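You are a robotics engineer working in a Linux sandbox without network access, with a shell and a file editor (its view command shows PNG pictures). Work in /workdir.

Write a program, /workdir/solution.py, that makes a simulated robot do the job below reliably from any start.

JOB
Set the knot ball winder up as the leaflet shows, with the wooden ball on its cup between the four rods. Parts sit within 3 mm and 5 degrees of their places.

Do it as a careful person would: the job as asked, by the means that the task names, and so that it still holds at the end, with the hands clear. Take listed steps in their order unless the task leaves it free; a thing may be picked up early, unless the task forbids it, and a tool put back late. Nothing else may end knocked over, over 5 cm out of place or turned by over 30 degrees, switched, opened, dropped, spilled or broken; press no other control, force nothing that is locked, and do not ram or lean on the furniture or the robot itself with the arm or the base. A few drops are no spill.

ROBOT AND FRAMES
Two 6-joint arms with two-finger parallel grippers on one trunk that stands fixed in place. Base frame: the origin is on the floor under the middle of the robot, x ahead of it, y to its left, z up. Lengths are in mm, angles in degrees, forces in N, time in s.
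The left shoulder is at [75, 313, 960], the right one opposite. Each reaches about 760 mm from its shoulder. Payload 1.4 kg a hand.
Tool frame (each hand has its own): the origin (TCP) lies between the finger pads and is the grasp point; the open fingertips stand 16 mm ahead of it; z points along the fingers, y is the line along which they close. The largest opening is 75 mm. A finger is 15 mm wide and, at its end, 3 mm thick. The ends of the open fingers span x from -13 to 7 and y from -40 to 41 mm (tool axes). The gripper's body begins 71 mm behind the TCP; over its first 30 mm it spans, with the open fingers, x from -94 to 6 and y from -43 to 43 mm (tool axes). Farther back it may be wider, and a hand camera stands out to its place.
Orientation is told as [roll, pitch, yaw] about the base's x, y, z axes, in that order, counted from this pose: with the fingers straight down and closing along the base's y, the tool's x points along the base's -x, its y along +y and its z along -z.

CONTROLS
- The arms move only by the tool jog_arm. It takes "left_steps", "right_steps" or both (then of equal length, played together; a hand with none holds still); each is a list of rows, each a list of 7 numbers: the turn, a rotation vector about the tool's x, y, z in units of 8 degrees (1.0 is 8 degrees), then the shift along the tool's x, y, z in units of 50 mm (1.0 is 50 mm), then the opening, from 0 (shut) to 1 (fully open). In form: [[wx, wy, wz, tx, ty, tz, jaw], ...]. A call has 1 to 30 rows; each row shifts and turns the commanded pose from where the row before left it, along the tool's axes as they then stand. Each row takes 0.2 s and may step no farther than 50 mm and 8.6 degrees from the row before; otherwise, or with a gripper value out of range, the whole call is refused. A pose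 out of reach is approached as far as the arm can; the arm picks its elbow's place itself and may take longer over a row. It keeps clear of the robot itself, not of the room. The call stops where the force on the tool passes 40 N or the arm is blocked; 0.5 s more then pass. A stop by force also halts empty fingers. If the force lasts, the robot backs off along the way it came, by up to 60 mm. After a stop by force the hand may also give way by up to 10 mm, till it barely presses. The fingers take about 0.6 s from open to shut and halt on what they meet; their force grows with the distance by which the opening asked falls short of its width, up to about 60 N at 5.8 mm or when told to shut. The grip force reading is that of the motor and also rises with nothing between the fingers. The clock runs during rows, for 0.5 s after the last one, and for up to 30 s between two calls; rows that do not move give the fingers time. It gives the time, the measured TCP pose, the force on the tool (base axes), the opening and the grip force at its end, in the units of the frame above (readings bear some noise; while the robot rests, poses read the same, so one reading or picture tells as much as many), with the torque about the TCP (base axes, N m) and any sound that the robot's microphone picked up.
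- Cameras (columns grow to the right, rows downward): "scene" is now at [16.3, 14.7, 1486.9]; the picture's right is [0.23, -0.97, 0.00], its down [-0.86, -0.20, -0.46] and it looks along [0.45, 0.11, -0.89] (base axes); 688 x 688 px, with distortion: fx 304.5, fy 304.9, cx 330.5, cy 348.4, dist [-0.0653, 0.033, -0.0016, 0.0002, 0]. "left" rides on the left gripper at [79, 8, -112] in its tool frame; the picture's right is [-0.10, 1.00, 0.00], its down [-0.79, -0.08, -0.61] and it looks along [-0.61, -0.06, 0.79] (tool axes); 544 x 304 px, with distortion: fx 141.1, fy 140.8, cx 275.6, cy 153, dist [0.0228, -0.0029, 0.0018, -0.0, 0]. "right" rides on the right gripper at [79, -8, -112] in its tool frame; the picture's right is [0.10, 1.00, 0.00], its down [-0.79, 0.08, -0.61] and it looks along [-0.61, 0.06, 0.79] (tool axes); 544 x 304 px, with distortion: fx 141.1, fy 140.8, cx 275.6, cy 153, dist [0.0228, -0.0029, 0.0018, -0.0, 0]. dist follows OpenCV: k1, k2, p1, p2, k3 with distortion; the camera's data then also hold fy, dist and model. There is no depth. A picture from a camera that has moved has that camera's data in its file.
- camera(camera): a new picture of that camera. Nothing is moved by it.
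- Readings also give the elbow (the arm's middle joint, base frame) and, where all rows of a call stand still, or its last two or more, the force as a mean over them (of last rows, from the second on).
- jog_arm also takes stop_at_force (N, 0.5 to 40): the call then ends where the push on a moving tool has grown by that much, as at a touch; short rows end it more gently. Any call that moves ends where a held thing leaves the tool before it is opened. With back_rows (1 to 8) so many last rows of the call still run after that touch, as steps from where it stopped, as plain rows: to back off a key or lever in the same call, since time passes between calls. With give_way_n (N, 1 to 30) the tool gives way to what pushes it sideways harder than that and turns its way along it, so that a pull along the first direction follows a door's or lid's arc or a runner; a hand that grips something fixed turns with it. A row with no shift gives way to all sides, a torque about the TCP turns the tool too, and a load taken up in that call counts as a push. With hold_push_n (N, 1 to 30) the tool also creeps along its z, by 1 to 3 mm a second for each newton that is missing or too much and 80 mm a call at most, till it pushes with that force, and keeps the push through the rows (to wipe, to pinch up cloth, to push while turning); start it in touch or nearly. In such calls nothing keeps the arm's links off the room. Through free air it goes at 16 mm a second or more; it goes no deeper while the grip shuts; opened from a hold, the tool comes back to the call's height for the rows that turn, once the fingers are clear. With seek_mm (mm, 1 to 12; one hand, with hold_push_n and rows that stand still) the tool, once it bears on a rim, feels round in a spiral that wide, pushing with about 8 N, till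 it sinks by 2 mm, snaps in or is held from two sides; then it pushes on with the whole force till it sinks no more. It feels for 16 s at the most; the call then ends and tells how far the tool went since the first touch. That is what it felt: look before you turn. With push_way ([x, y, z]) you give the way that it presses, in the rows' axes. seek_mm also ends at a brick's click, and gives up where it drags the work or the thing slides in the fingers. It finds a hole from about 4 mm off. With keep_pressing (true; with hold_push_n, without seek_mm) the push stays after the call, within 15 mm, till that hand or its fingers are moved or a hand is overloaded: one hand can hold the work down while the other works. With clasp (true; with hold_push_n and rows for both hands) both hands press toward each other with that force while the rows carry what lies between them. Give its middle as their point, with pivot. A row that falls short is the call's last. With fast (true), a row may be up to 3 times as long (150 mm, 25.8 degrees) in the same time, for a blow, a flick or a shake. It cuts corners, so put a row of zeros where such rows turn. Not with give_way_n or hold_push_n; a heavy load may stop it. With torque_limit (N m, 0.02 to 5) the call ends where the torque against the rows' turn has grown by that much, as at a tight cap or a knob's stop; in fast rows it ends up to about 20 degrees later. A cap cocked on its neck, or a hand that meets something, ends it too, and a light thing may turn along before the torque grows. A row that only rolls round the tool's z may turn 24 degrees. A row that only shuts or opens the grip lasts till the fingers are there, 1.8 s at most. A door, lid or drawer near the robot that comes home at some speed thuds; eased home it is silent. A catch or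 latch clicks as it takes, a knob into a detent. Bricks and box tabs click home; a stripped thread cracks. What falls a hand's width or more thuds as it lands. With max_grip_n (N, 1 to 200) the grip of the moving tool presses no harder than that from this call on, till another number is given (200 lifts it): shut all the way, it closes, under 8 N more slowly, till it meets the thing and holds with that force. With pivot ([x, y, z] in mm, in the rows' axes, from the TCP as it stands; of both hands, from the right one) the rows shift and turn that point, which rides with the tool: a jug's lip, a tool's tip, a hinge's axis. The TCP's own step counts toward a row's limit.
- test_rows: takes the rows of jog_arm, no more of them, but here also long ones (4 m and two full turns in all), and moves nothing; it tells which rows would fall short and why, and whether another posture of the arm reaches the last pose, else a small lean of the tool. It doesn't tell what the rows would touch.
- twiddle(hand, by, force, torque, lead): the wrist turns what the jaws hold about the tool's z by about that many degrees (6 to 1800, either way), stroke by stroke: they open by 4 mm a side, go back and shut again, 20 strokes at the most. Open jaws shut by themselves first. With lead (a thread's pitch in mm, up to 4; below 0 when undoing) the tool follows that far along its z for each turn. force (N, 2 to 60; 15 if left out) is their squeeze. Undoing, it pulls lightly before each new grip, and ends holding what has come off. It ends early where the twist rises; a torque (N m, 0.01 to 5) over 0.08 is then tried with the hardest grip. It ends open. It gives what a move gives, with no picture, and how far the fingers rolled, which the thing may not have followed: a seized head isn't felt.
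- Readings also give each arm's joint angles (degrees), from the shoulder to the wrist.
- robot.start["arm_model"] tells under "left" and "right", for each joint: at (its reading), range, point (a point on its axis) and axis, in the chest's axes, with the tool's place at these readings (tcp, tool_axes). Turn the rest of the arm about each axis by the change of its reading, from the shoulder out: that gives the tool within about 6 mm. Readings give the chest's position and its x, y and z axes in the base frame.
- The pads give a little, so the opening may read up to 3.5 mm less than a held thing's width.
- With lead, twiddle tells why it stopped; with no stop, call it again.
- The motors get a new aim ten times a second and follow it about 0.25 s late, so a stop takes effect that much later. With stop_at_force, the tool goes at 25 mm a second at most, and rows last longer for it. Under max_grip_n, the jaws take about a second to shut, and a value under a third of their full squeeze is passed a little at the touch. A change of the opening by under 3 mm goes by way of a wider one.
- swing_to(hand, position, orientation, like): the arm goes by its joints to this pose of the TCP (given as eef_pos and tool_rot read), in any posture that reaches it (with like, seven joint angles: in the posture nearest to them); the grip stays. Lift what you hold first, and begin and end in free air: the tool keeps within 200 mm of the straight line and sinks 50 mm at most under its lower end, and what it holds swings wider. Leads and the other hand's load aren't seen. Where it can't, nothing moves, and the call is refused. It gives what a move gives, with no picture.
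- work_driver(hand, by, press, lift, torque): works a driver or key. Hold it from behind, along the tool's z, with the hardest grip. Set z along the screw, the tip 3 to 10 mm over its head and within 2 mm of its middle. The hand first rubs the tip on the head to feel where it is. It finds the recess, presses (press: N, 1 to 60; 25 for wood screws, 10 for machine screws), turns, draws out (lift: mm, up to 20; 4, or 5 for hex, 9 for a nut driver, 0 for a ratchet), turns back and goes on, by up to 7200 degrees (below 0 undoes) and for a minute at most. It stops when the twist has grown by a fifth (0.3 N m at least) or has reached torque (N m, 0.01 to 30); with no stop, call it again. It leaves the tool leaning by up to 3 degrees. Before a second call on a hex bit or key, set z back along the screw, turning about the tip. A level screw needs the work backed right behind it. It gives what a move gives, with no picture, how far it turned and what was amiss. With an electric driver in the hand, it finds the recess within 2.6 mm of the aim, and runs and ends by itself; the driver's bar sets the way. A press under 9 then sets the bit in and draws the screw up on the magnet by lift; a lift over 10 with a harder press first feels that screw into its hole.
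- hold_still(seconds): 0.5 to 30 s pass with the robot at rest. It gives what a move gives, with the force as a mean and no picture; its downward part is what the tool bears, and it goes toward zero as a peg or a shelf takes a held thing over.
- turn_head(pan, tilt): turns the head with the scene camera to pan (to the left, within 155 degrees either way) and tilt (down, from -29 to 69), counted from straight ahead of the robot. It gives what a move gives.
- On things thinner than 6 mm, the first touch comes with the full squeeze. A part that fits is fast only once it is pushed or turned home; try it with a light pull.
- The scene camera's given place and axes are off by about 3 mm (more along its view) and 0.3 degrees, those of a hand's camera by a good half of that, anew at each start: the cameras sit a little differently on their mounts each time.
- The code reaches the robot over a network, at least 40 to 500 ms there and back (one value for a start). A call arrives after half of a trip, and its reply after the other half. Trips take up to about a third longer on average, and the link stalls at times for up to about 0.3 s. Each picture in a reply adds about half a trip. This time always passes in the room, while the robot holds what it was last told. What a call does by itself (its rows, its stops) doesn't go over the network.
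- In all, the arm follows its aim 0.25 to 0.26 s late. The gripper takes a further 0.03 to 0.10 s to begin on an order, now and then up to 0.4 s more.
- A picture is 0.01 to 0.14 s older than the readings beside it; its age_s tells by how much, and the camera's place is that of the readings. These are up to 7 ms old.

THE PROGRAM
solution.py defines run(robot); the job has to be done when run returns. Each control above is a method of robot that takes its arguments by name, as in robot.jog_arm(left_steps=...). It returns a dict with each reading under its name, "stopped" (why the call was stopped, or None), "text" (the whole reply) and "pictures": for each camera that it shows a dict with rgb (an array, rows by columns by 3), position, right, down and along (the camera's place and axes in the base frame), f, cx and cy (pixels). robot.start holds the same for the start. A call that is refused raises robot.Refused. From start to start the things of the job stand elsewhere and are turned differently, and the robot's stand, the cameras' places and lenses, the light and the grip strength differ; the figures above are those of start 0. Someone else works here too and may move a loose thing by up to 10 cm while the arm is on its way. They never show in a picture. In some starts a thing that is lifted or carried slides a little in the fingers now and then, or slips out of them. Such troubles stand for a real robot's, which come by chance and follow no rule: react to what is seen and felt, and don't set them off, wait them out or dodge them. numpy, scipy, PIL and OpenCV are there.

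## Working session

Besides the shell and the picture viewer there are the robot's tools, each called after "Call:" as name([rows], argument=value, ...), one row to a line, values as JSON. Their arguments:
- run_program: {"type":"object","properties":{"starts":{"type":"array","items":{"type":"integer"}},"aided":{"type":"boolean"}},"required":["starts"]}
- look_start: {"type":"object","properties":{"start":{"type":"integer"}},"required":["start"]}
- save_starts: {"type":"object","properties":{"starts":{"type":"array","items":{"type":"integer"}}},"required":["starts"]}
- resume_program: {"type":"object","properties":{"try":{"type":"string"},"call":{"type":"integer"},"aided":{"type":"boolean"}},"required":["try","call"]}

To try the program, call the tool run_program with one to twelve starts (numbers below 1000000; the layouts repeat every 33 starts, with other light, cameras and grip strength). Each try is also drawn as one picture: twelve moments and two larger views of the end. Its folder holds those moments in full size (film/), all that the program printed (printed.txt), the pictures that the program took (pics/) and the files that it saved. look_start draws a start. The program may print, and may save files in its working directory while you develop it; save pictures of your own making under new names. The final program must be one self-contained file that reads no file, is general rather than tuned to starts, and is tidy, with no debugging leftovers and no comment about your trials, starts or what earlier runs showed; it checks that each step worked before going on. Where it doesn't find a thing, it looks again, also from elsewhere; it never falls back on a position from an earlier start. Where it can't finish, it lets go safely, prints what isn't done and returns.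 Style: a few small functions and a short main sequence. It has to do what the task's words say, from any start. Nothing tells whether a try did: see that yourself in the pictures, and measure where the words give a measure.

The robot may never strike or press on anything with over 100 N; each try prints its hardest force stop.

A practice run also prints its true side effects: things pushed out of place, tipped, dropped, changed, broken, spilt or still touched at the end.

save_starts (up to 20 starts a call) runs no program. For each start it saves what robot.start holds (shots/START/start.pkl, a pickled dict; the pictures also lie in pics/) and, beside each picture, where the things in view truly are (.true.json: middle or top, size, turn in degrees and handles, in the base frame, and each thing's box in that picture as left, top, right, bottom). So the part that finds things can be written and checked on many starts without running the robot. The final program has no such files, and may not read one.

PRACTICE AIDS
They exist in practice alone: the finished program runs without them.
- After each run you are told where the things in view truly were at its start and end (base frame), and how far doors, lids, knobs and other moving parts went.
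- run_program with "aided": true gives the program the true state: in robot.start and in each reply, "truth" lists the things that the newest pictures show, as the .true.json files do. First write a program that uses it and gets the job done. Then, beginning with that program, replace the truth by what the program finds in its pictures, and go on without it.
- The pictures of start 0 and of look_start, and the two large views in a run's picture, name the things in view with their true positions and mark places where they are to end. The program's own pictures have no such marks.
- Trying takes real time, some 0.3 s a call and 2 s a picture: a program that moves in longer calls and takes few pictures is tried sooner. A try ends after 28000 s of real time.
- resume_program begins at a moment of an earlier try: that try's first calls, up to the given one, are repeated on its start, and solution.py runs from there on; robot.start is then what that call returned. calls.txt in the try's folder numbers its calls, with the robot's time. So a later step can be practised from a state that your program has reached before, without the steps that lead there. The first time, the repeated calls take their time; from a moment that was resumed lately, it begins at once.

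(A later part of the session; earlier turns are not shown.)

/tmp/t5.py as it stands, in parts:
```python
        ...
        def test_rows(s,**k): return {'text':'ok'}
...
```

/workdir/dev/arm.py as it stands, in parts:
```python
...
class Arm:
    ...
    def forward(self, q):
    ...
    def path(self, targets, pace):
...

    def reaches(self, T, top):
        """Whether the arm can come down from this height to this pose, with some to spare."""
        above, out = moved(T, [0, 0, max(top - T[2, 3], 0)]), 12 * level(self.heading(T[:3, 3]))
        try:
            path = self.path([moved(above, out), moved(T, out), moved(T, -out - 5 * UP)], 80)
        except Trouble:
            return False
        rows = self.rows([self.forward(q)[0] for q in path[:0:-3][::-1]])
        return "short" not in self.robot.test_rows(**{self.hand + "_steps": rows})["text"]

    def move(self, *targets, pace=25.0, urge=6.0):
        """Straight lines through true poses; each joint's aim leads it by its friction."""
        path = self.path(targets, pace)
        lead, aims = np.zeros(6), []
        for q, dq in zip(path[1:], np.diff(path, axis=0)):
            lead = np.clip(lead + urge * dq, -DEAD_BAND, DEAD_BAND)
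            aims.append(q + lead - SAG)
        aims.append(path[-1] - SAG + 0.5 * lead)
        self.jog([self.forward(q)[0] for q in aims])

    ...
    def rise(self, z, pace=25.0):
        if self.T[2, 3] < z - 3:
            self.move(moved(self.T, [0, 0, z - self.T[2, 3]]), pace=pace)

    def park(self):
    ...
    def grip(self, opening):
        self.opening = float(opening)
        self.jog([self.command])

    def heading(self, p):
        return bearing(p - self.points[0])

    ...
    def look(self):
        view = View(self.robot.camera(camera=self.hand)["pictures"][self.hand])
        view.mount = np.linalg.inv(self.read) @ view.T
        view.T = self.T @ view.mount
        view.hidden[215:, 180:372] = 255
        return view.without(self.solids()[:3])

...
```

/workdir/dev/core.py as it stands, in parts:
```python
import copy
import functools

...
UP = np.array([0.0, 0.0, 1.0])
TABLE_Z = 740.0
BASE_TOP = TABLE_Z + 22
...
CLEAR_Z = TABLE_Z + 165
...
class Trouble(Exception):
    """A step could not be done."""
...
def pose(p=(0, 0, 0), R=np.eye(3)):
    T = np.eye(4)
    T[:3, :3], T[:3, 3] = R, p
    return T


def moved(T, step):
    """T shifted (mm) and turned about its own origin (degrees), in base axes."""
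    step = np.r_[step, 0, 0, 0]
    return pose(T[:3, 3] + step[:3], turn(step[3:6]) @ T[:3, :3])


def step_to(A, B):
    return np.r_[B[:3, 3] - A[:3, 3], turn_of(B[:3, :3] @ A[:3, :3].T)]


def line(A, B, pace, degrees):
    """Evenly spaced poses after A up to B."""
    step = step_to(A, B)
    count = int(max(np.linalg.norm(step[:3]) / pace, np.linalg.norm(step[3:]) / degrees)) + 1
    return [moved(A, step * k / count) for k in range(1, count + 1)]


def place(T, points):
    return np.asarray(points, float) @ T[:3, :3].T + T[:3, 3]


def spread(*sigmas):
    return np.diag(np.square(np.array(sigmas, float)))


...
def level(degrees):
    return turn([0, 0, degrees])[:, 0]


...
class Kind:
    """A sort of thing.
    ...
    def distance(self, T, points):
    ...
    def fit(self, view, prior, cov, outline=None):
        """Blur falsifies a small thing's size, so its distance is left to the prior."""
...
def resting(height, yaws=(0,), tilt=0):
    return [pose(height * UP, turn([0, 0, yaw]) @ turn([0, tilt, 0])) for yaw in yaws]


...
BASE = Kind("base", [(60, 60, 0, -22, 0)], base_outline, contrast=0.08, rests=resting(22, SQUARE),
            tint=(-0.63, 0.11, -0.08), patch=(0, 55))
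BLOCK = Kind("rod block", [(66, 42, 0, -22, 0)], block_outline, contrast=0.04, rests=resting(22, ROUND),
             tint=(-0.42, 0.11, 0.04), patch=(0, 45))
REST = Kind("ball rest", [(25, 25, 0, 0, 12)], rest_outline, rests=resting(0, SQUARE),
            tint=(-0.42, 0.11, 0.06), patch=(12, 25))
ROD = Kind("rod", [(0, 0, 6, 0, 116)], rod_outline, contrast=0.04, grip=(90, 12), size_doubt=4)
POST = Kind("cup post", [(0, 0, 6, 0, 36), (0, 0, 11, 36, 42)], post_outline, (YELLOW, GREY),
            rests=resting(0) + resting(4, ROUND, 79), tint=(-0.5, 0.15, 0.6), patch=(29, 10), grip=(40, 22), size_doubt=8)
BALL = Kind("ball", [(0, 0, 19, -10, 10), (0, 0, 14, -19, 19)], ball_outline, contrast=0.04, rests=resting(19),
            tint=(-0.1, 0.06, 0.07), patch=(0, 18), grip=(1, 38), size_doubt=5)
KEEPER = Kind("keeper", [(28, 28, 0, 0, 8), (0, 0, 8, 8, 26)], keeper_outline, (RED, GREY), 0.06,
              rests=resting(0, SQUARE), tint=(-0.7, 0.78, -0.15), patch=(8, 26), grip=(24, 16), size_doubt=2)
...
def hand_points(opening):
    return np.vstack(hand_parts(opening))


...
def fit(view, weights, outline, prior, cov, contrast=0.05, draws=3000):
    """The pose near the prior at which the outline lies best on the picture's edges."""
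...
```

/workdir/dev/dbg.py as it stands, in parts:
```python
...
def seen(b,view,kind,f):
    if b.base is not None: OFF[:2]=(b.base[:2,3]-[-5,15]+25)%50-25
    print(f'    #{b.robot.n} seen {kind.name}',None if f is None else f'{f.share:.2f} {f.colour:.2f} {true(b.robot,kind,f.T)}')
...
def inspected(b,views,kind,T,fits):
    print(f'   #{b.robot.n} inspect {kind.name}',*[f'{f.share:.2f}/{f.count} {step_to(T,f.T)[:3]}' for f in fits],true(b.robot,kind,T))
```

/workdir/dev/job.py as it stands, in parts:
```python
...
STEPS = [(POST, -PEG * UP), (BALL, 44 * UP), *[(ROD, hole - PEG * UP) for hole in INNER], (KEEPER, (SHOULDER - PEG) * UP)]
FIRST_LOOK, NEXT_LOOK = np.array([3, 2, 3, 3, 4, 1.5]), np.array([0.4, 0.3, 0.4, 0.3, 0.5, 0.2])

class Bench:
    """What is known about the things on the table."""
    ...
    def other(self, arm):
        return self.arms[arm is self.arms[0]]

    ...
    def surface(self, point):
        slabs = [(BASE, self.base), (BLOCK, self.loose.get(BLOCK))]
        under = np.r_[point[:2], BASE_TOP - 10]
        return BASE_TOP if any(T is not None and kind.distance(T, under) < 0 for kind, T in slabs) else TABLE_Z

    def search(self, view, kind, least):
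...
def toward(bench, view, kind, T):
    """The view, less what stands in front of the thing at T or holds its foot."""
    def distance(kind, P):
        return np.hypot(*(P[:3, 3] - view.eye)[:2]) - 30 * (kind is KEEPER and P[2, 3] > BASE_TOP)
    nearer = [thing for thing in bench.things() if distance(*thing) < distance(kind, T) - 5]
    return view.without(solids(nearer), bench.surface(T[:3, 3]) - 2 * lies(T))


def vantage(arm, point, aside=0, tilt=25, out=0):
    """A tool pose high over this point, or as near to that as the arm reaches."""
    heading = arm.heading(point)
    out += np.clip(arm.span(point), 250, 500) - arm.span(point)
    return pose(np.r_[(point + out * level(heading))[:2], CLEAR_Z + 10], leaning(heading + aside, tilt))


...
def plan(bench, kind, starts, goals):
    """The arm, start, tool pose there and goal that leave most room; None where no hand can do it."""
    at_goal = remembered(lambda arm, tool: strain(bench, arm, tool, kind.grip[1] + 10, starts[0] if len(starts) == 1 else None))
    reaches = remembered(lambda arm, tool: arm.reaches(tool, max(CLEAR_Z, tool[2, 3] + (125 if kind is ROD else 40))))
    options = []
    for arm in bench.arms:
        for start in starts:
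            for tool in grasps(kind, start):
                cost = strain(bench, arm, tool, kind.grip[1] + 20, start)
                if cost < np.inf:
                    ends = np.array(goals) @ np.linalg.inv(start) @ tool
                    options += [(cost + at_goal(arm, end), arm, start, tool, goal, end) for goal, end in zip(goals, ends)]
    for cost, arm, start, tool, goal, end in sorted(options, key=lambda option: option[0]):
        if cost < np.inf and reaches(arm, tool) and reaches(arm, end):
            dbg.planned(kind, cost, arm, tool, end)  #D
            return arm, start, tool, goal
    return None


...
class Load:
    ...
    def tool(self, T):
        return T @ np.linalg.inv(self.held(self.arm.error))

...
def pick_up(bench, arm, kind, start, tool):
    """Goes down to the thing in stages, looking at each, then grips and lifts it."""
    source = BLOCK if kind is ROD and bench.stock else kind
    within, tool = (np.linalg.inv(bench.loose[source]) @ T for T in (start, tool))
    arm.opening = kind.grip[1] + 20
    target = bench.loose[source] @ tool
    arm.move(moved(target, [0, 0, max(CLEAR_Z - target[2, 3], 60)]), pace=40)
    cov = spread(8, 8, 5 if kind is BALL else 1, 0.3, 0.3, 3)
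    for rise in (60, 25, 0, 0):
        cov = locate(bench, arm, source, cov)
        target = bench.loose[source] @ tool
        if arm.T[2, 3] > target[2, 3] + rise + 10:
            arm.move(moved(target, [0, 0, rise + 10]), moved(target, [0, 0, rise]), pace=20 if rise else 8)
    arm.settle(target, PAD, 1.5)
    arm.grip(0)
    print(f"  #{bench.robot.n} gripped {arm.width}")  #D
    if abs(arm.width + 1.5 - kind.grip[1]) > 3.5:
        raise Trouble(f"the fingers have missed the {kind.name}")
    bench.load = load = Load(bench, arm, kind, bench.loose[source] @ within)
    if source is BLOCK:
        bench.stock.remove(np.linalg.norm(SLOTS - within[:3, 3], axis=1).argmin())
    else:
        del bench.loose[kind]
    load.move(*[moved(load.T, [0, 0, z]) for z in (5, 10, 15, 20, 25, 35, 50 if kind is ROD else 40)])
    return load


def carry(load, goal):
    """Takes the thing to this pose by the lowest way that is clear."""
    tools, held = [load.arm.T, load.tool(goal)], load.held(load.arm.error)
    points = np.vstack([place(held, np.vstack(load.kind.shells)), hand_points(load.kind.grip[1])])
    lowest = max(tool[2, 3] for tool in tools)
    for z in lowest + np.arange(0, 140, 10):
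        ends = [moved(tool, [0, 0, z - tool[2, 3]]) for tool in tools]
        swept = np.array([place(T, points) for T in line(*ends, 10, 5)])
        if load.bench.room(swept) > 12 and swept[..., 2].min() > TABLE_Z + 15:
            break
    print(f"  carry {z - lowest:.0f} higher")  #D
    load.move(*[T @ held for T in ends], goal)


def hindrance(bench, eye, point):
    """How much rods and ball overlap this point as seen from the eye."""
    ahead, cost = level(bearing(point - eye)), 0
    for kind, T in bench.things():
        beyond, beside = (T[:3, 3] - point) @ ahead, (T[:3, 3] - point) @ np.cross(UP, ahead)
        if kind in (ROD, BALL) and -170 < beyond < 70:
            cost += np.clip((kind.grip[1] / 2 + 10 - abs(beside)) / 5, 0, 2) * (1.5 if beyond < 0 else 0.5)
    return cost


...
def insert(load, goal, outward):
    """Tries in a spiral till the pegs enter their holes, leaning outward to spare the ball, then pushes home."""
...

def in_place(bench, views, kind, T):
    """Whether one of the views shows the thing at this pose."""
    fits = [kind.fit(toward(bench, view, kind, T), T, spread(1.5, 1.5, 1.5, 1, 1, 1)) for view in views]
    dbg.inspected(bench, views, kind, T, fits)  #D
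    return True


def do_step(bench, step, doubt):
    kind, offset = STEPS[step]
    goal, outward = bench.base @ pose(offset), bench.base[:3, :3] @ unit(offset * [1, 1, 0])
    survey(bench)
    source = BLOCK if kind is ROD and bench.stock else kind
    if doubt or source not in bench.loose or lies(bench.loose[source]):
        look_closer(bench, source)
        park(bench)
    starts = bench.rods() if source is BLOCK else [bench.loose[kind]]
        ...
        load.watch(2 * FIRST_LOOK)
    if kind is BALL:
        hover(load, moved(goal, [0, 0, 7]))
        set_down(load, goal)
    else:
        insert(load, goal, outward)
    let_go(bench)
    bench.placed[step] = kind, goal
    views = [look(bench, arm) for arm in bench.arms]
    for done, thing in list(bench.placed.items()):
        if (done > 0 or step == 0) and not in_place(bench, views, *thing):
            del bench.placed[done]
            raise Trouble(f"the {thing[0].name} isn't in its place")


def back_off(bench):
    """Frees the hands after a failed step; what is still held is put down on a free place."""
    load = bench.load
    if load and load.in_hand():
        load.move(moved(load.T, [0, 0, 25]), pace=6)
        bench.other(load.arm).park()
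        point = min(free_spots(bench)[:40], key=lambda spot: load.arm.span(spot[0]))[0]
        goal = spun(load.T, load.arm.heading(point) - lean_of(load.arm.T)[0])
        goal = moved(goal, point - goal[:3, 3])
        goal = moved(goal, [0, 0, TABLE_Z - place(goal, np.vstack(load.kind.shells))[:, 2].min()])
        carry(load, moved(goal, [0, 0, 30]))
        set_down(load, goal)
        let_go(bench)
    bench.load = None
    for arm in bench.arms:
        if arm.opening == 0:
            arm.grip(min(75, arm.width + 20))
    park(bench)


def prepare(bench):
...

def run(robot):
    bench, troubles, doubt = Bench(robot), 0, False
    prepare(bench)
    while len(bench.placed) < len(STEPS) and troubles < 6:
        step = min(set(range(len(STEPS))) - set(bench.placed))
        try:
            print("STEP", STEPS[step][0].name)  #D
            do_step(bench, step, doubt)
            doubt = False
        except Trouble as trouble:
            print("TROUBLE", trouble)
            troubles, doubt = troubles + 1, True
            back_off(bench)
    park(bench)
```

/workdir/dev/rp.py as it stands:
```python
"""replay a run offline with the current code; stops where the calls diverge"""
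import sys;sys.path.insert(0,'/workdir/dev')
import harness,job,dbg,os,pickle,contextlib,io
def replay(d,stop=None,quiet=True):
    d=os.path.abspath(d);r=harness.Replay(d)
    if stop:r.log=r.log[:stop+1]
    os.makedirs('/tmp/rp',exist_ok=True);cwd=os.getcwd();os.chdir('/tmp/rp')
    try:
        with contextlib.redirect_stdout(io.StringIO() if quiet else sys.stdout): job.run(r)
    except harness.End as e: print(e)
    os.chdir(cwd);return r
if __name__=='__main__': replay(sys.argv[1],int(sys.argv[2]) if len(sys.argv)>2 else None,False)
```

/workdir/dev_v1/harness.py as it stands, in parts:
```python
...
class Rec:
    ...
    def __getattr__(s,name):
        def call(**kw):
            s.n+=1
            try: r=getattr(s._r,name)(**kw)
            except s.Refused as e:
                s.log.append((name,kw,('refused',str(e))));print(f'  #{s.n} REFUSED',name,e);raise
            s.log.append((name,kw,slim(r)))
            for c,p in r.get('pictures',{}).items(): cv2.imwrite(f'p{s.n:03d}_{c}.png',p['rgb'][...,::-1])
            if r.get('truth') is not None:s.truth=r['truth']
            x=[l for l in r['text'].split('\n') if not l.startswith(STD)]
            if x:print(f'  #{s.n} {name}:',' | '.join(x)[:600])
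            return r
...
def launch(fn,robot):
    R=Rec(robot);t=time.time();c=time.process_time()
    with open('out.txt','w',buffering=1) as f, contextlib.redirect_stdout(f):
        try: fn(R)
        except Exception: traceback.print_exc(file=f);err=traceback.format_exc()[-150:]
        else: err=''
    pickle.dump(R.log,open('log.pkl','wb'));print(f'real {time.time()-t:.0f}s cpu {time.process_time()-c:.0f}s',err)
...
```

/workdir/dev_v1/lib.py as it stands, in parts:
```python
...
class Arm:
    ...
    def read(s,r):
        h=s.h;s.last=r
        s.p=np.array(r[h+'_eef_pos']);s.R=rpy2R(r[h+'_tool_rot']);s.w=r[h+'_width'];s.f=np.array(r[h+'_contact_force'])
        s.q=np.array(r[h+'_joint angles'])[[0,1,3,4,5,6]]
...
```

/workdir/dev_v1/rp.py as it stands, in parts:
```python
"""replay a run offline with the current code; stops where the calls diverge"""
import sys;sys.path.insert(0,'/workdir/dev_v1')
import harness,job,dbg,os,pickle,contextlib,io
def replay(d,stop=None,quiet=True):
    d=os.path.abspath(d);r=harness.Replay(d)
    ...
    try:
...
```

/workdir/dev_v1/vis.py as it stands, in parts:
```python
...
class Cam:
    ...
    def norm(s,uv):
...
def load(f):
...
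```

```bash
cd /workdir && dev/lg 020_start13 4 200 | grep -v test_rows | cut -c1-220
```

```text
== /workdir/runs/020_start13/out.txt
STEP cup post
 plan cup post left cost 5.8 pick -27/40 R591 put 1/40 R506
 #23 locate cup post 0.74/46 [-0.3 0.1 0.2 0 ] err [-0.2 0 0.1] tilt 0/0
 #25 locate cup post 0.56/50 [0 0.3 0.1 0 ] err [-0.2 0.3 0.2] tilt 0/0
 #27 locate cup post 0.55/52 [0.3 0.1 0.1 0 ] err [0 0.4 0.3] tilt 0/0
 #29 locate cup post 0.58/50 [-0.3 0.3 -0.2 0 ] err [-0.2 0.7 0.1] tilt 0/0
 #30 gripped 20.8
 carry 0 higher
 stand by cost 8.3 across 86 gap 55 hind 0.0 [-40, 230, 150]
 #36 watch b0.86/146 b0.93/151 side 0.85/21 [2.1 -0.8 0.9 -0.4 -1.6] own 0.88/38 [-0.2 -0.3 -0.7 -1.7 1 ] err [0.3 0.3 0.5] tilt 2/2
 #39 watch b0.84/126 b0.93/130 side 0.82/21 [-0.2 0.1 -0.1 0.1 0.1] own 0.85/38 [0 0 -0.2 -0.3 -0.1] err [-0.6 0.3 0.4] tilt 1/3
 #43 watch b0.83/131 b0.94/128 side 0.71/21 [0.2 0 0.2 0.2 0.2] own 0.83/38 [-0.1 -0.1 0.1 -0.1 0 ] err [-0.7 1 0.3] tilt 0/2
 #44 peck 0 [-0.8 0 3.3] [-0.1 0 -7.1] [0.1 -0.1 0.9]
 #49 watch b0.80/111 b0.93/114 side 0.77/9 [0.3 -0.3 -0.2 -0.1 -0.1] own 0.89/22 [0 0.1 -0.1 0.1 0.1] err [-0.4 -0.4 0.1] tilt 0/2
 pressed [0.6 -0.4 0.1 0 -0.1 -0.2] [-3 2.4 2.2]
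 #54 inspect cup post 0.78/40 [-0.2 0.2 -0.4] 0.81/34 [-0.2 -0.6 -0.9] err [0 0 0] tilt 0/0
STEP ball
 plan ball right cost 9.4 pick -10/25 R339 put -5/25 R465
 #63 locate ball 0.68/13 [0 2.8 0.6 0 ] err [5 -0.9 -7.4] tilt 0/0
 #65 locate ball 0.92/15 [-1.8 0.1 3.8 0 ] err [3.1 -0.8 -3.6] tilt 0/0
 #67 locate ball 0.92/17 [-1.7 -0.3 1.9 0 ] err [1.4 -1 -1.7] tilt 0/0
 #69 locate ball 0.83/19 [-0.9 -0.2 1.1 0 ] err [0.5 -1.2 -0.5] tilt 0/0
 #70 gripped 48.8
TROUBLE the fingers have missed the ball
STEP ball
 plan ball right cost 7.0 pick -10/25 R341 put -5/25 R465
 #81 locate ball 0.50/13 [0.9 -0.6 0.3 0 ] err [5.5 0.7 -7.7] tilt 0/15
 #83 locate ball 0.93/15 [-2 -0.5 4 0 ] err [3.5 0.2 -3.7] tilt 0/15
 #85 locate ball 0.92/18 [-1.6 -0.1 1.8 0 ] err [1.9 0.1 -1.9] tilt 0/15
 #87 locate ball 0.83/19 [-0.8 -0.2 1.2 0 ] err [1.1 -0.1 -0.7] tilt 0/15
 #89 gripped 48.5
TROUBLE the fingers have missed the ball
STEP ball
 plan ball right cost 6.9 pick -10/25 R341 put -5/25 R465
 #100 locate ball 0.61/13 [0.6 -1.3 0.7 0 ] err [5 -0.9 -7.2] tilt 0/14
 #102 locate ball 0.85/16 [-2.1 0.2 3.9 0 ] err [2.9 -0.7 -3.3] tilt 0/14
 #104 locate ball 0.92/18 [-1.2 0.1 1.7 0 ] err [1.7 -0.6 -1.7] tilt 0/14
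 #106 locate ball 0.80/19 [-0.7 -0.1 0.8 0 ] err [1.1 -0.7 -0.8] tilt 0/14
 #107 gripped 36.3
 carry 0 higher
 stand by cost 9.1 across -71 gap 48 hind 0.0 [40, 230, 200]
 #113 watch b0.92/124 b0.90/128 side 0.86/13 [0.2 -0.3 0.9 0 0 ] own 0.92/22 [-0.6 0.5 0.2 0 0 ] err [0.3 -0.1 -0.4] tilt 1/14
 #116 watch b0.90/119 b0.90/118 side 0.95/11 [0.1 0 0.2 0 0 ] own 0.99/22 [0.3 -0.3 -0.2 0 0 ] err [0 -0.3 0 ] tilt 0/14
 #119 watch b0.91/115 b0.90/118 side 0.97/11 [-0.1 -0.2 0.3 0 0 ] own 0.97/21 [0.1 -0.1 0 0 0 ] err [0.5 0.3 -0.5] tilt 0/14
 set down [0.2 0.5 0.5 0 0.1 -0.1] [1.1 -0.3 0.6]
 #126 inspect ball 0.97/26 [0.4 -0.2 0.5] 0.91/36 [0.2 -0.2 0.1] err [0 0 0] tilt 0/14
STEP rod
 plan rod left cost 4.6 pick -5/30 R413 put 1/30 R532
 #160 locate rod block 0.63/280 [0.7 0.9 -0.1 -0.2] err [0.1 1.3 -0.1] tilt 0/0
 #161 locate rod block 0.62/280 [-0.3 0 0.1 0.1] err [-0.1 1.3 -0.1] tilt 0/0
 #163 locate rod block 0.65/268 [-0.3 0.1 0.1 0.1] err [-0.4 1.4 0.1] tilt 0/0
 #165 locate rod block 0.62/241 [-0.1 0.2 0 0.1] err [-0.5 1.6 0.1] tilt 0/0
 #166 gripped 10.6
 carry 90 higher
TROUBLE the left arm can't reach [477 -66 979]
 carry 0 higher
 set down [-1.4 0.2 -1.5 0.2 0.6 -0.1] [-0.5 0 3.4]
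STEP rod
 plan rod left cost 4.6 pick 1/30 R420 put 1/30 R532
 #205 locate rod block 0.66/240 [-0.5 0.2 0.3 0.1] err [-0.6 1.3 0.3] tilt 0/0
 #206 locate rod block 0.68/240 [-0.1 -0.1 0 0.1] err [-0.7 1.3 0.3] tilt 0/0
 #208 locate rod block 0.67/249 [-0.1 0.1 0.1 0 ] err [-0.8 1.3 0.4] tilt 0/0
 #210 locate rod block 0.70/241 [-0.3 0.3 0.1 0.1] err [-1.1 1.6 0.5] tilt 0/0
 #211 gripped 10.6
 carry 50 higher
 stand by cost 9.8 across 84 gap 45 hind 1.1 [-40, 230, 100]
 #217 watch b0.91/90 b0.92/114 side 0.77/41 [1.7 0.6 -0.6 0.8 -0.3] own 0.76/29 [-2 -1.8 0.2 -0.7 0.7] err [-0.2 0.1 -0.2] tilt 2/2
 #220 watch b0.91/109 b0.92/101 side 0.70/40 [0.3 -0.2 0.3 -0.1 -0.2] own 0.79/18 [0.1 0.1 -0.2 0 0 ] err [0.1 0.4 0.2] tilt 5/5
 #226 watch b0.91/112 b0.92/96 side 0.75/41 [-0.2 0.4 0.4 0.1 0 ] own 0.85/15 [0 0 -0.2 0 0 ] err [0.5 0 0.4] tilt 5/5
 #230 watch b0.91/110 b0.91/103 side 0.72/41 [0.3 -0.1 0.3 0 -0.1] own 0.85/18 [-0.1 -0.1 -0.2 -0.1 0.1] err [-0.4 -0.2 0 ] tilt 5/5
 #231 peck 0 [-0.1 0.6 4.2] [-0.5 0.2 -3.3] [-3.9 2.9 -0.6]
 #236 watch b0.87/109 b0.92/85 side 0.81/27 [-0.5 0.6 0.1 0.1 0.1] own 0.64/7 [0.1 0.1 -0.2 0 0 ] err [-0.1 0.2 0 ] tilt 1/2
 pressed [0 -0.6 0 0 -0.1 -0.2] [-5.1 3.4 2 ]
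 #241 inspect ball 0.95/36 [0.1 0 0.1] 0.85/36 [0.4 -0.1 0.2] err [0 0 0] tilt 0/14
 #241 inspect rod 0.62/30 [0.1 -0.2 0.1] 0.67/47 [0.2 0 0.4] err [0 1 0] tilt 0/0
STEP rod
 plan rod left cost 7.7 pick 4/35 R461 put 48/35 R510
 #250 locate rod block 0.71/154 [-0.2 0.6 0.3 0 ] err [-0.7 1.2 0.2] tilt 0/0
 #251 locate rod block 0.69/154 [0 -0.2 0 0 ] err [-0.7 1 0.3] tilt 0/0
 #253 locate rod block 0.71/177 [-0.5 0.5 0.3 0.3] err [-1.1 1.5 0.6] tilt 0/0
 #255 locate rod block 0.75/172 [-0.3 0.2 0 0 ] err [-1.4 1.8 0.6] tilt 0/0
 #257 gripped 10.6
 carry 90 higher
 stand by cost 14.6 across 61 gap 57 hind 4.3 [-40, 230, 150]
 #263 watch b0.92/68 b0.95/121 side 0.78/6 [0.7 -0.1 0 0 0.2] own 0.82/41 [0.1 0.4 -0.6 0.2 0.3] err [-0.6 0.3 0.7] tilt 0/1
 #265 watch b0.92/69 b0.94/121 side 0.53/9 [0.7 0 0 0 -0.1] own 0.83/41 [0.4 0.1 -0.6 -0.1 1.3] err [1 0.5 0.1] tilt 1/1
 #268 watch b0.88/93 b0.94/118 side 0.50/7 [-0.8 0 0.5 0 -0.4] own 0.79/27 [0.6 0.2 -0.2 -0.2 0.1] err [1.4 -0.5 -0.7] tilt 5/4
 #274 watch b0.92/94 b0.93/115 side 0.90/7 [-1.3 0 1.1 0.1 -0.6] own 0.81/30 [0.5 0 0.1 0 -0.4] err [0.4 -0.2 0.1] tilt 4/4
 #280 watch b0.90/96 b0.94/118 side 0.75/7 [0 0.1 0 0 -0.2] own 0.81/23 [0.1 -0.1 -0.1 0 -0.1] err [0.9 0.8 0.5] tilt 5/5
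 #284 peck 0 [-0.5 -0.1 3.4] [-0.1 0.3 -5.5] [-1.6 1 1 ]
 #289 watch b0.93/102 b0.94/114 side 0.00/0 [0 0 0 0 0] own 0.82/17 [0.1 -0.3 -0.1 -0.1 -0.1] err [0.6 0 0.3] tilt 2/1
 pressed [0.2 -0.1 0.4 -0.1 0.2 -0.2] [-0.8 0.9 3.2]
 #294 inspect ball 0.81/36 [0.3 -0.1 0.3] 0.81/28 [0.4 -0.2 0.3] err [0 0 0] tilt 0/14
 #294 inspect rod 0.80/43 [0.1 -0.3 0.3] 0.61/52 [0.1 -0.3 -0.2] err [0 1 0] tilt 0/0
 #294 inspect rod 0.64/42 [0.2 0.1 0.2] 0.67/15 [-0.1 -0.1 -0.3] err [0 0 0] tilt 0/0
STEP rod
 plan rod right cost 7.7 pick -5/45 R619 put 6/45 R439
 #303 locate rod block 0.74/121 [0.9 5.6 3.1 0.6] err [1.1 6.1 3 ] tilt 1/0
 #305 locate rod block 0.72/122 [-0.7 -0.6 1.1 -0.2] err [0.4 5.5 4.2] tilt 1/0
 #307 locate rod block 0.80/151 [-0.9 -1.3 0.9 0 ] err [-0.5 4.2 5 ] tilt 1/0
 #309 locate rod block 0.81/160 [1 -1.4 0.1 -0.2] err [0.5 2.8 5.1] tilt 1/0
 #313 gripped 10.6
 carry 50 higher
 stand by cost 8.8 across -84 gap 34 hind 0.4 [40, 190, 125]
 #319 watch b0.90/88 b0.88/96 side 0.80/42 [1.2 0.1 -0.2 0 -0.5] own 0.88/46 [0.1 -0.1 0.2 0.2 0.2] err [0.6 -0.1 0.7] tilt 1/1
 #322 watch b0.89/90 b0.85/76 side 0.77/42 [-0.1 -0.1 0 0 -0.1] own 0.76/45 [-0.2 0.3 0.2 0 0 ] err [0.3 -0.8 0.5] tilt 4/4
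 #327 watch b0.90/92 b0.86/75 side 0.79/42 [-0.2 -0.2 0 0 0 ] own 0.74/45 [-0.2 0.2 0 0.1 0.1] err [0.2 -0.1 1 ] tilt 5/5
 #328 peck 0 [-0.6 -0.7 4.2] [-0.4 0.4 -5.7] [-0.3 -0.1 -0.1]
 #333 watch b0.88/89 b0.85/69 side 0.71/31 [0.3 0.3 -0.1 0.1 -0.1] own 0.60/36 [0 0.1 0.1 0.1 0.1] err [-0.2 -0.1 0.7] tilt 2/1
 pressed [0.6 0.5 0.8 0.5 0.3 0 ] [-4.6 -2.5 4 ]
 #338 inspect ball 0.73/36 [0.4 -0.2 0.8] 0.83/26 [0.6 -0.4 0.2] err [0 0 0] tilt 0/14
 #338 inspect rod 0.72/26 [0 0.1 0.1] 0.75/48 [0.1 -0.6 -1.4] err [0 1 0] tilt 0/0
 #338 inspect rod 0.65/52 [0.3 0.1 0 ] 0.60/10 [0 -0.3 -1.1] err [0 0 0] tilt 0/0
 #338 inspect rod 0.63/53 [0 -0.2 0.4] 0.63/54 [0.3 -0.2 0.1] err [0 1 0] tilt 0/0
STEP rod
Traceback (most recent call last):
 File "/workdir/dev/harness.py", line 26, in launch
 File "/workdir/dev/job.py", line 493, in run
 File "/workdir/dev/job.py", line 422, in do_step
 File "/workdir/dev/job.py", line 130, in look_closer
 File "/workdir/dev/job.py", line 52, in search
 File "/workdir/dev/survey.py", line 67, in search
TypeError: 'NoneType' object is not subscriptable
```

```bash
cd /workdir && cp -r dev dev_v2 && sed -i "s/if x:print(f'  #{s.n} {name}:'/if x and name!='test_rows':print(f'  #{s.n} {name}:'/" dev/harness.py && cat > /tmp/insp.py <<'E'
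import sys;sys.path.insert(0,'/workdir/dev')
import rp,job,dbg,harness
from core import *
np.set_printoptions(precision=1,suppress=True,linewidth=200)
OUT=[];seen=set()
def insp(b,views,kind,T,fits):
    if (id(b),b.robot.n) in seen:return
    seen.add((id(b),b.robot.n))
    for i,(k,off) in enumerate(job.STEPS):
        if i==0 and 1 in b.placed: continue
        if i not in b.placed and i>len(b.placed)+1: continue
        P=b.placed[i][1] if i in b.placed else b.base@pose(off)
        fs=[k.fit(job.toward(b,v,k,P),P,spread(1.5,1.5,1.5,1,1,1)) for v in views]
        OUT.append((k.name,i in b.placed,[(round(f.share,2),f.count,round(float(np.linalg.norm(step_to(P,f.T)[:3])),1)) for f in fs]))
dbg.inspected=insp
dbg.keep=lambda *a:None
import glob
rp.replay(sys.argv[1])
import pickle;pickle.dump(OUT,open('/tmp/insp_'+sys.argv[1].split('/')[-1]+'.pkl','wb'))
E
nproc; for d in runs/020_*; do python3 /tmp/insp.py $d >/dev/null 2>&1 & done; wait; python3 - <<'E'
import pickle,glob,numpy as np
O=[o for f in glob.glob('/tmp/insp_*.pkl') for o in pickle.load(open(f,'rb'))]
for k in ('cup post','ball','rod','keeper'):
  for p in (True,False):
    L=[o[2] for o in O if o[0]==k and o[1]==p]
    pooled=sorted(round(sum(s*c for s,c,_ in l)/max(1,sum(c for s,c,_ in l)),2) for l in L)
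    print(k,p,len(L),'pooled',[float(x) for x in (pooled[:8] if p else pooled[-8:])],'mincount',min([sum(c for s,c,_ in l) for l in L],default=0),'maxshift',max([d for l in L for s,c,d in l],default=0))
E
```

```text
2
cup post True 4 pooled [0.75, 0.79, 0.79, 0.85] mincount 65 maxshift 0.9
cup post False 0 pooled [] mincount 0 maxshift 0
ball True 24 pooled [0.65, 0.67, 0.71, 0.71, 0.71, 0.75, 0.76, 0.76] mincount 27 maxshift 1.3
ball False 4 pooled [0.31, 0.33, 0.37, 0.38] mincount 53 maxshift 3.4
rod True 56 pooled [0.44, 0.54, 0.56, 0.56, 0.57, 0.6, 0.61, 0.62] mincount 19 maxshift 2.7
rod False 32 pooled [0.29, 0.29, 0.3, 0.31, 0.32, 0.32, 0.33, 0.33] mincount 18 maxshift 3.9
keeper True 4 pooled [0.55, 0.57, 0.57, 0.63] mincount 184 maxshift 1.4
keeper False 8 pooled [0.11, 0.14, 0.15, 0.15, 0.16, 0.16, 0.16, 0.18] mincount 131 maxshift 4.7
```

```bash
cd /workdir && python3 - <<'E'
import re
p='dev/job.py';s=open(p).read()
def sub(a,b):
    global s
    assert s.count(a)==1,(s.count(a),a)
    s=s.replace(a,b)
sub('''        slabs = [(BASE, self.base), (BLOCK, self.loose.get(BLOCK))]
        under = np.r_[point[:2], BASE_TOP - 10]
        return BASE_TOP if any(T is not None and kind.distance(T, under) < 0 for kind, T in slabs) else TABLE_Z
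''','''        """The height at which a thing over this point rests."""
        for kind, T in [(BASE, self.base), *self.loose.items()]:
            if kind in SEATS and kind.distance(T, np.r_[point[:2], TABLE_Z + 6]) < 0:
                return SEATS[kind]
        return TABLE_Z
''')
sub('''FIRST_LOOK, NEXT''','''SEATS = {BASE: BASE_TOP, BLOCK: BASE_TOP, REST: TABLE_Z + 8}
PLAIN = {POST: 0.5, BALL: 0.5, ROD: 0.4, KEEPER: 0.35}
FIRST_LOOK, NEXT''')
sub('''max(CLEAR_Z, tool[2, 3] + (125 if kind is ROD else 40))''','''max(CLEAR_Z, tool[2, 3] + 60)''')
a=s.index('def carry(');b=s.index('def hindrance(')
s=s[:a]+'''def carry(load, goal):
    """Takes the thing to this pose by the shortest way that is clear and within reach."""
    arm, held = load.arm, load.held(load.arm.error)
    first, last = arm.T, load.tool(goal)
    points = np.vstack([place(held, np.vstack(load.kind.shells)), hand_points(load.kind.grip[1])])

    def room(poses):
        swept = np.array([place(T, points) for A, B in zip(poses, poses[1:]) for T in [A, *line(A, B, 10, 5)]])
        return min(load.bench.room(swept), swept[..., 2].min() - TABLE_Z)

    ways, wanted = [], min(12, room([first, first]) - 2, room([last, last]) - 2)
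    for z in max(first[2, 3], last[2, 3]) + np.arange(0, 121, 20):
        A, B = (moved(T, [0, 0, z - T[2, 3]]) for T in (first, last))
        turns = [moved(T, 90 * level(angle)) for T in (A, B) for angle in range(0, 360, 45)]
        ways += [[first, A, B, last]] + [[first, A, T, B, last] for T in turns]
    for way in sorted(ways, key=lambda way: np.linalg.norm(np.diff(way, axis=0)[:, :3, 3], axis=1).sum()):
        if room(way) > wanted and arm.can_follow(way[1:]):
            print(f"  carry {way[1][2, 3] - max(first[2, 3], last[2, 3]):.0f} higher, {len(way) - 4} turns, wanted {wanted:.0f}")  #D
            return load.move(*[T @ held for T in way[1:]])
    raise Trouble(f"there is no clear way for the {load.kind.name}")


'''+s[b:]
a=s.index('def in_place(');b=s.index('def do_step(')
s=s[:a]+'''def shows(bench, views, kind, T):
    """Whether the views show the thing at this pose."""
    fits = [kind.fit(toward(bench, view, kind, T), T, spread(1.5, 1.5, 1.5, 1, 1, 1)) for view in views]
    dbg.inspected(bench, views, kind, T, fits)  #D
    return sum(found.share * found.count for found in fits) > PLAIN[kind] * max(15, sum(found.count for found in fits))


def inspect(bench):
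    """Checks that all that was placed is there, looking again from elsewhere before it gives a part up."""
    unseen = [step for step in bench.placed if step > 0 or 1 not in bench.placed]
    views = [look(bench, arm) for arm in bench.arms]
    unseen = [step for step in unseen if not shows(bench, views, *bench.placed[step])]
    for arm in bench.arms:
        for aside in (-25, 25):
            if unseen:
                bench.other(arm).park()
                arm.rise(CLEAR_Z)
                arm.move(vantage(arm, bench.base[:3, 3], aside, 35, -60), pace=40)
                views = [look(bench, arm)]
                unseen = [step for step in unseen if not shows(bench, views, *bench.placed[step])]
    if unseen:
        raise Trouble(", ".join(f"the {bench.placed.pop(step)[0].name} isn't in its place" for step in unseen))


'''+s[b:]
a=s.index('    views = [look(bench, arm) for arm in bench.arms]\n    for done');b=s.index('def back_off(')
s=s[:a]+'    inspect(bench)\n\n\n'+s[b:]
sub('''    print(f"  #{bench.robot.n} gripped {arm.width}")  #D''','''    print(f"  #{bench.robot.n} gripped {arm.width}", step_to(target, arm.T)[:3])  #D''')
a=s.index('def run(robot)')
s=s[:a]+'''def run(robot):
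    bench, troubles, doubt = Bench(robot), 0, False
    while len(bench.placed) < len(STEPS) and troubles < 8:
        try:
            if doubt:
                back_off(bench)
            if not all(arm.calibrated for arm in bench.arms):
                prepare(bench)
            step = min(set(range(len(STEPS))) - set(bench.placed))
            print("STEP", STEPS[step][0].name)  #D
            do_step(bench, step, doubt)
            doubt = False
        except (Trouble, robot.Refused) as trouble:
            print("Trouble:", trouble)
            troubles, doubt = troubles + 1, True
    with contextlib.suppress(Trouble, robot.Refused):
        back_off(bench)
    missing = [kind.name for step, (kind, _) in enumerate(STEPS) if step not in bench.placed]
    print("Not in place: " + ", ".join(missing) if missing else "The winder is set up.")
'''
open(p,'w').write(s)

p='dev/arm.py';s=open(p).read()
a=s.index('    def reaches(');b=s.index('    def move(')
s=s[:a]+'''    def can_follow(self, targets):
        try:
            path = self.path(targets, 80)
        except Trouble:
            return False
        rows = self.rows([self.forward(q)[0] for q in path[:0:-max(3, len(path) // 20)][::-1]])
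        return "short" not in self.robot.test_rows(**{self.hand + "_steps": rows})["text"]

    def reaches(self, T, top):
        """Whether the arm can come down from this height to this pose, with some to spare."""
        above, out = moved(T, [0, 0, max(top - T[2, 3], 0)]), 12 * level(self.heading(T[:3, 3]))
        return self.can_follow([moved(above, out), moved(T, out), moved(T, -out - 5 * UP)])

'''+s[b:]
open(p,'w').write(s)
p='dev/core.py';s=open(p).read()
sub('import copy\n','import contextlib\nimport copy\n')
sub('grip=(1, 38)','grip=(5, 38)')
sub('''ROD = Kind("rod", [(0, 0, 6, 0, 116)], rod_outline, contrast=0.04, grip=(90, 12), size_doubt=4)''','''ROD = Kind("rod", [(0, 0, 6, 0, 116)], rod_outline, contrast=0.04, rests=resting(0) + resting(6, range(0, 180, 15), 90),
           tint=(-0.3, -0.05, -0.15), patch=(58, 6), grip=(90, 12), size_doubt=4)''')
open(p,'w').write(s)
E
cat > dev/build.py <<'E'
"""concatenates the dev modules into one file"""
import re,sys
HEAD='''"""Sets up the knot ball winder: cup post, ball, the two far rods, the two near rods, keeper.

Things are found by colour and by fitting their outlines to the pictures. Each arm learns the error of its readings
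from pictures of the base; while one hand places a part, the other hand's camera watches it from the side.
"""
'''
parts=[]
for m in ('core','survey','arm','job'):
    L=[l for l in open(f'/workdir/dev/{m}.py').read().split('\n') if not l.endswith('#D') and not re.match(r'from (core|arm|survey) import',l)]
    parts.append('\n'.join(L).strip('\n'))
open(sys.argv[1] if len(sys.argv)>1 else '/workdir/solution.py','w').write(HEAD+'\n\n\n'.join(parts)+'\n')
E
cat > dev/stub.py <<'E'
import sys;sys.path.insert(0,'/workdir/dev')
import harness, job
def run(robot): harness.launch(job.run, robot)
E
python3 dev/build.py /tmp/sol.py && python3 -m pyflakes /tmp/sol.py; wc -l /tmp/sol.py; cp dev/stub.py solution.py
```

```text
1190 /tmp/sol.py
python3.13: No module named pyflakes
```

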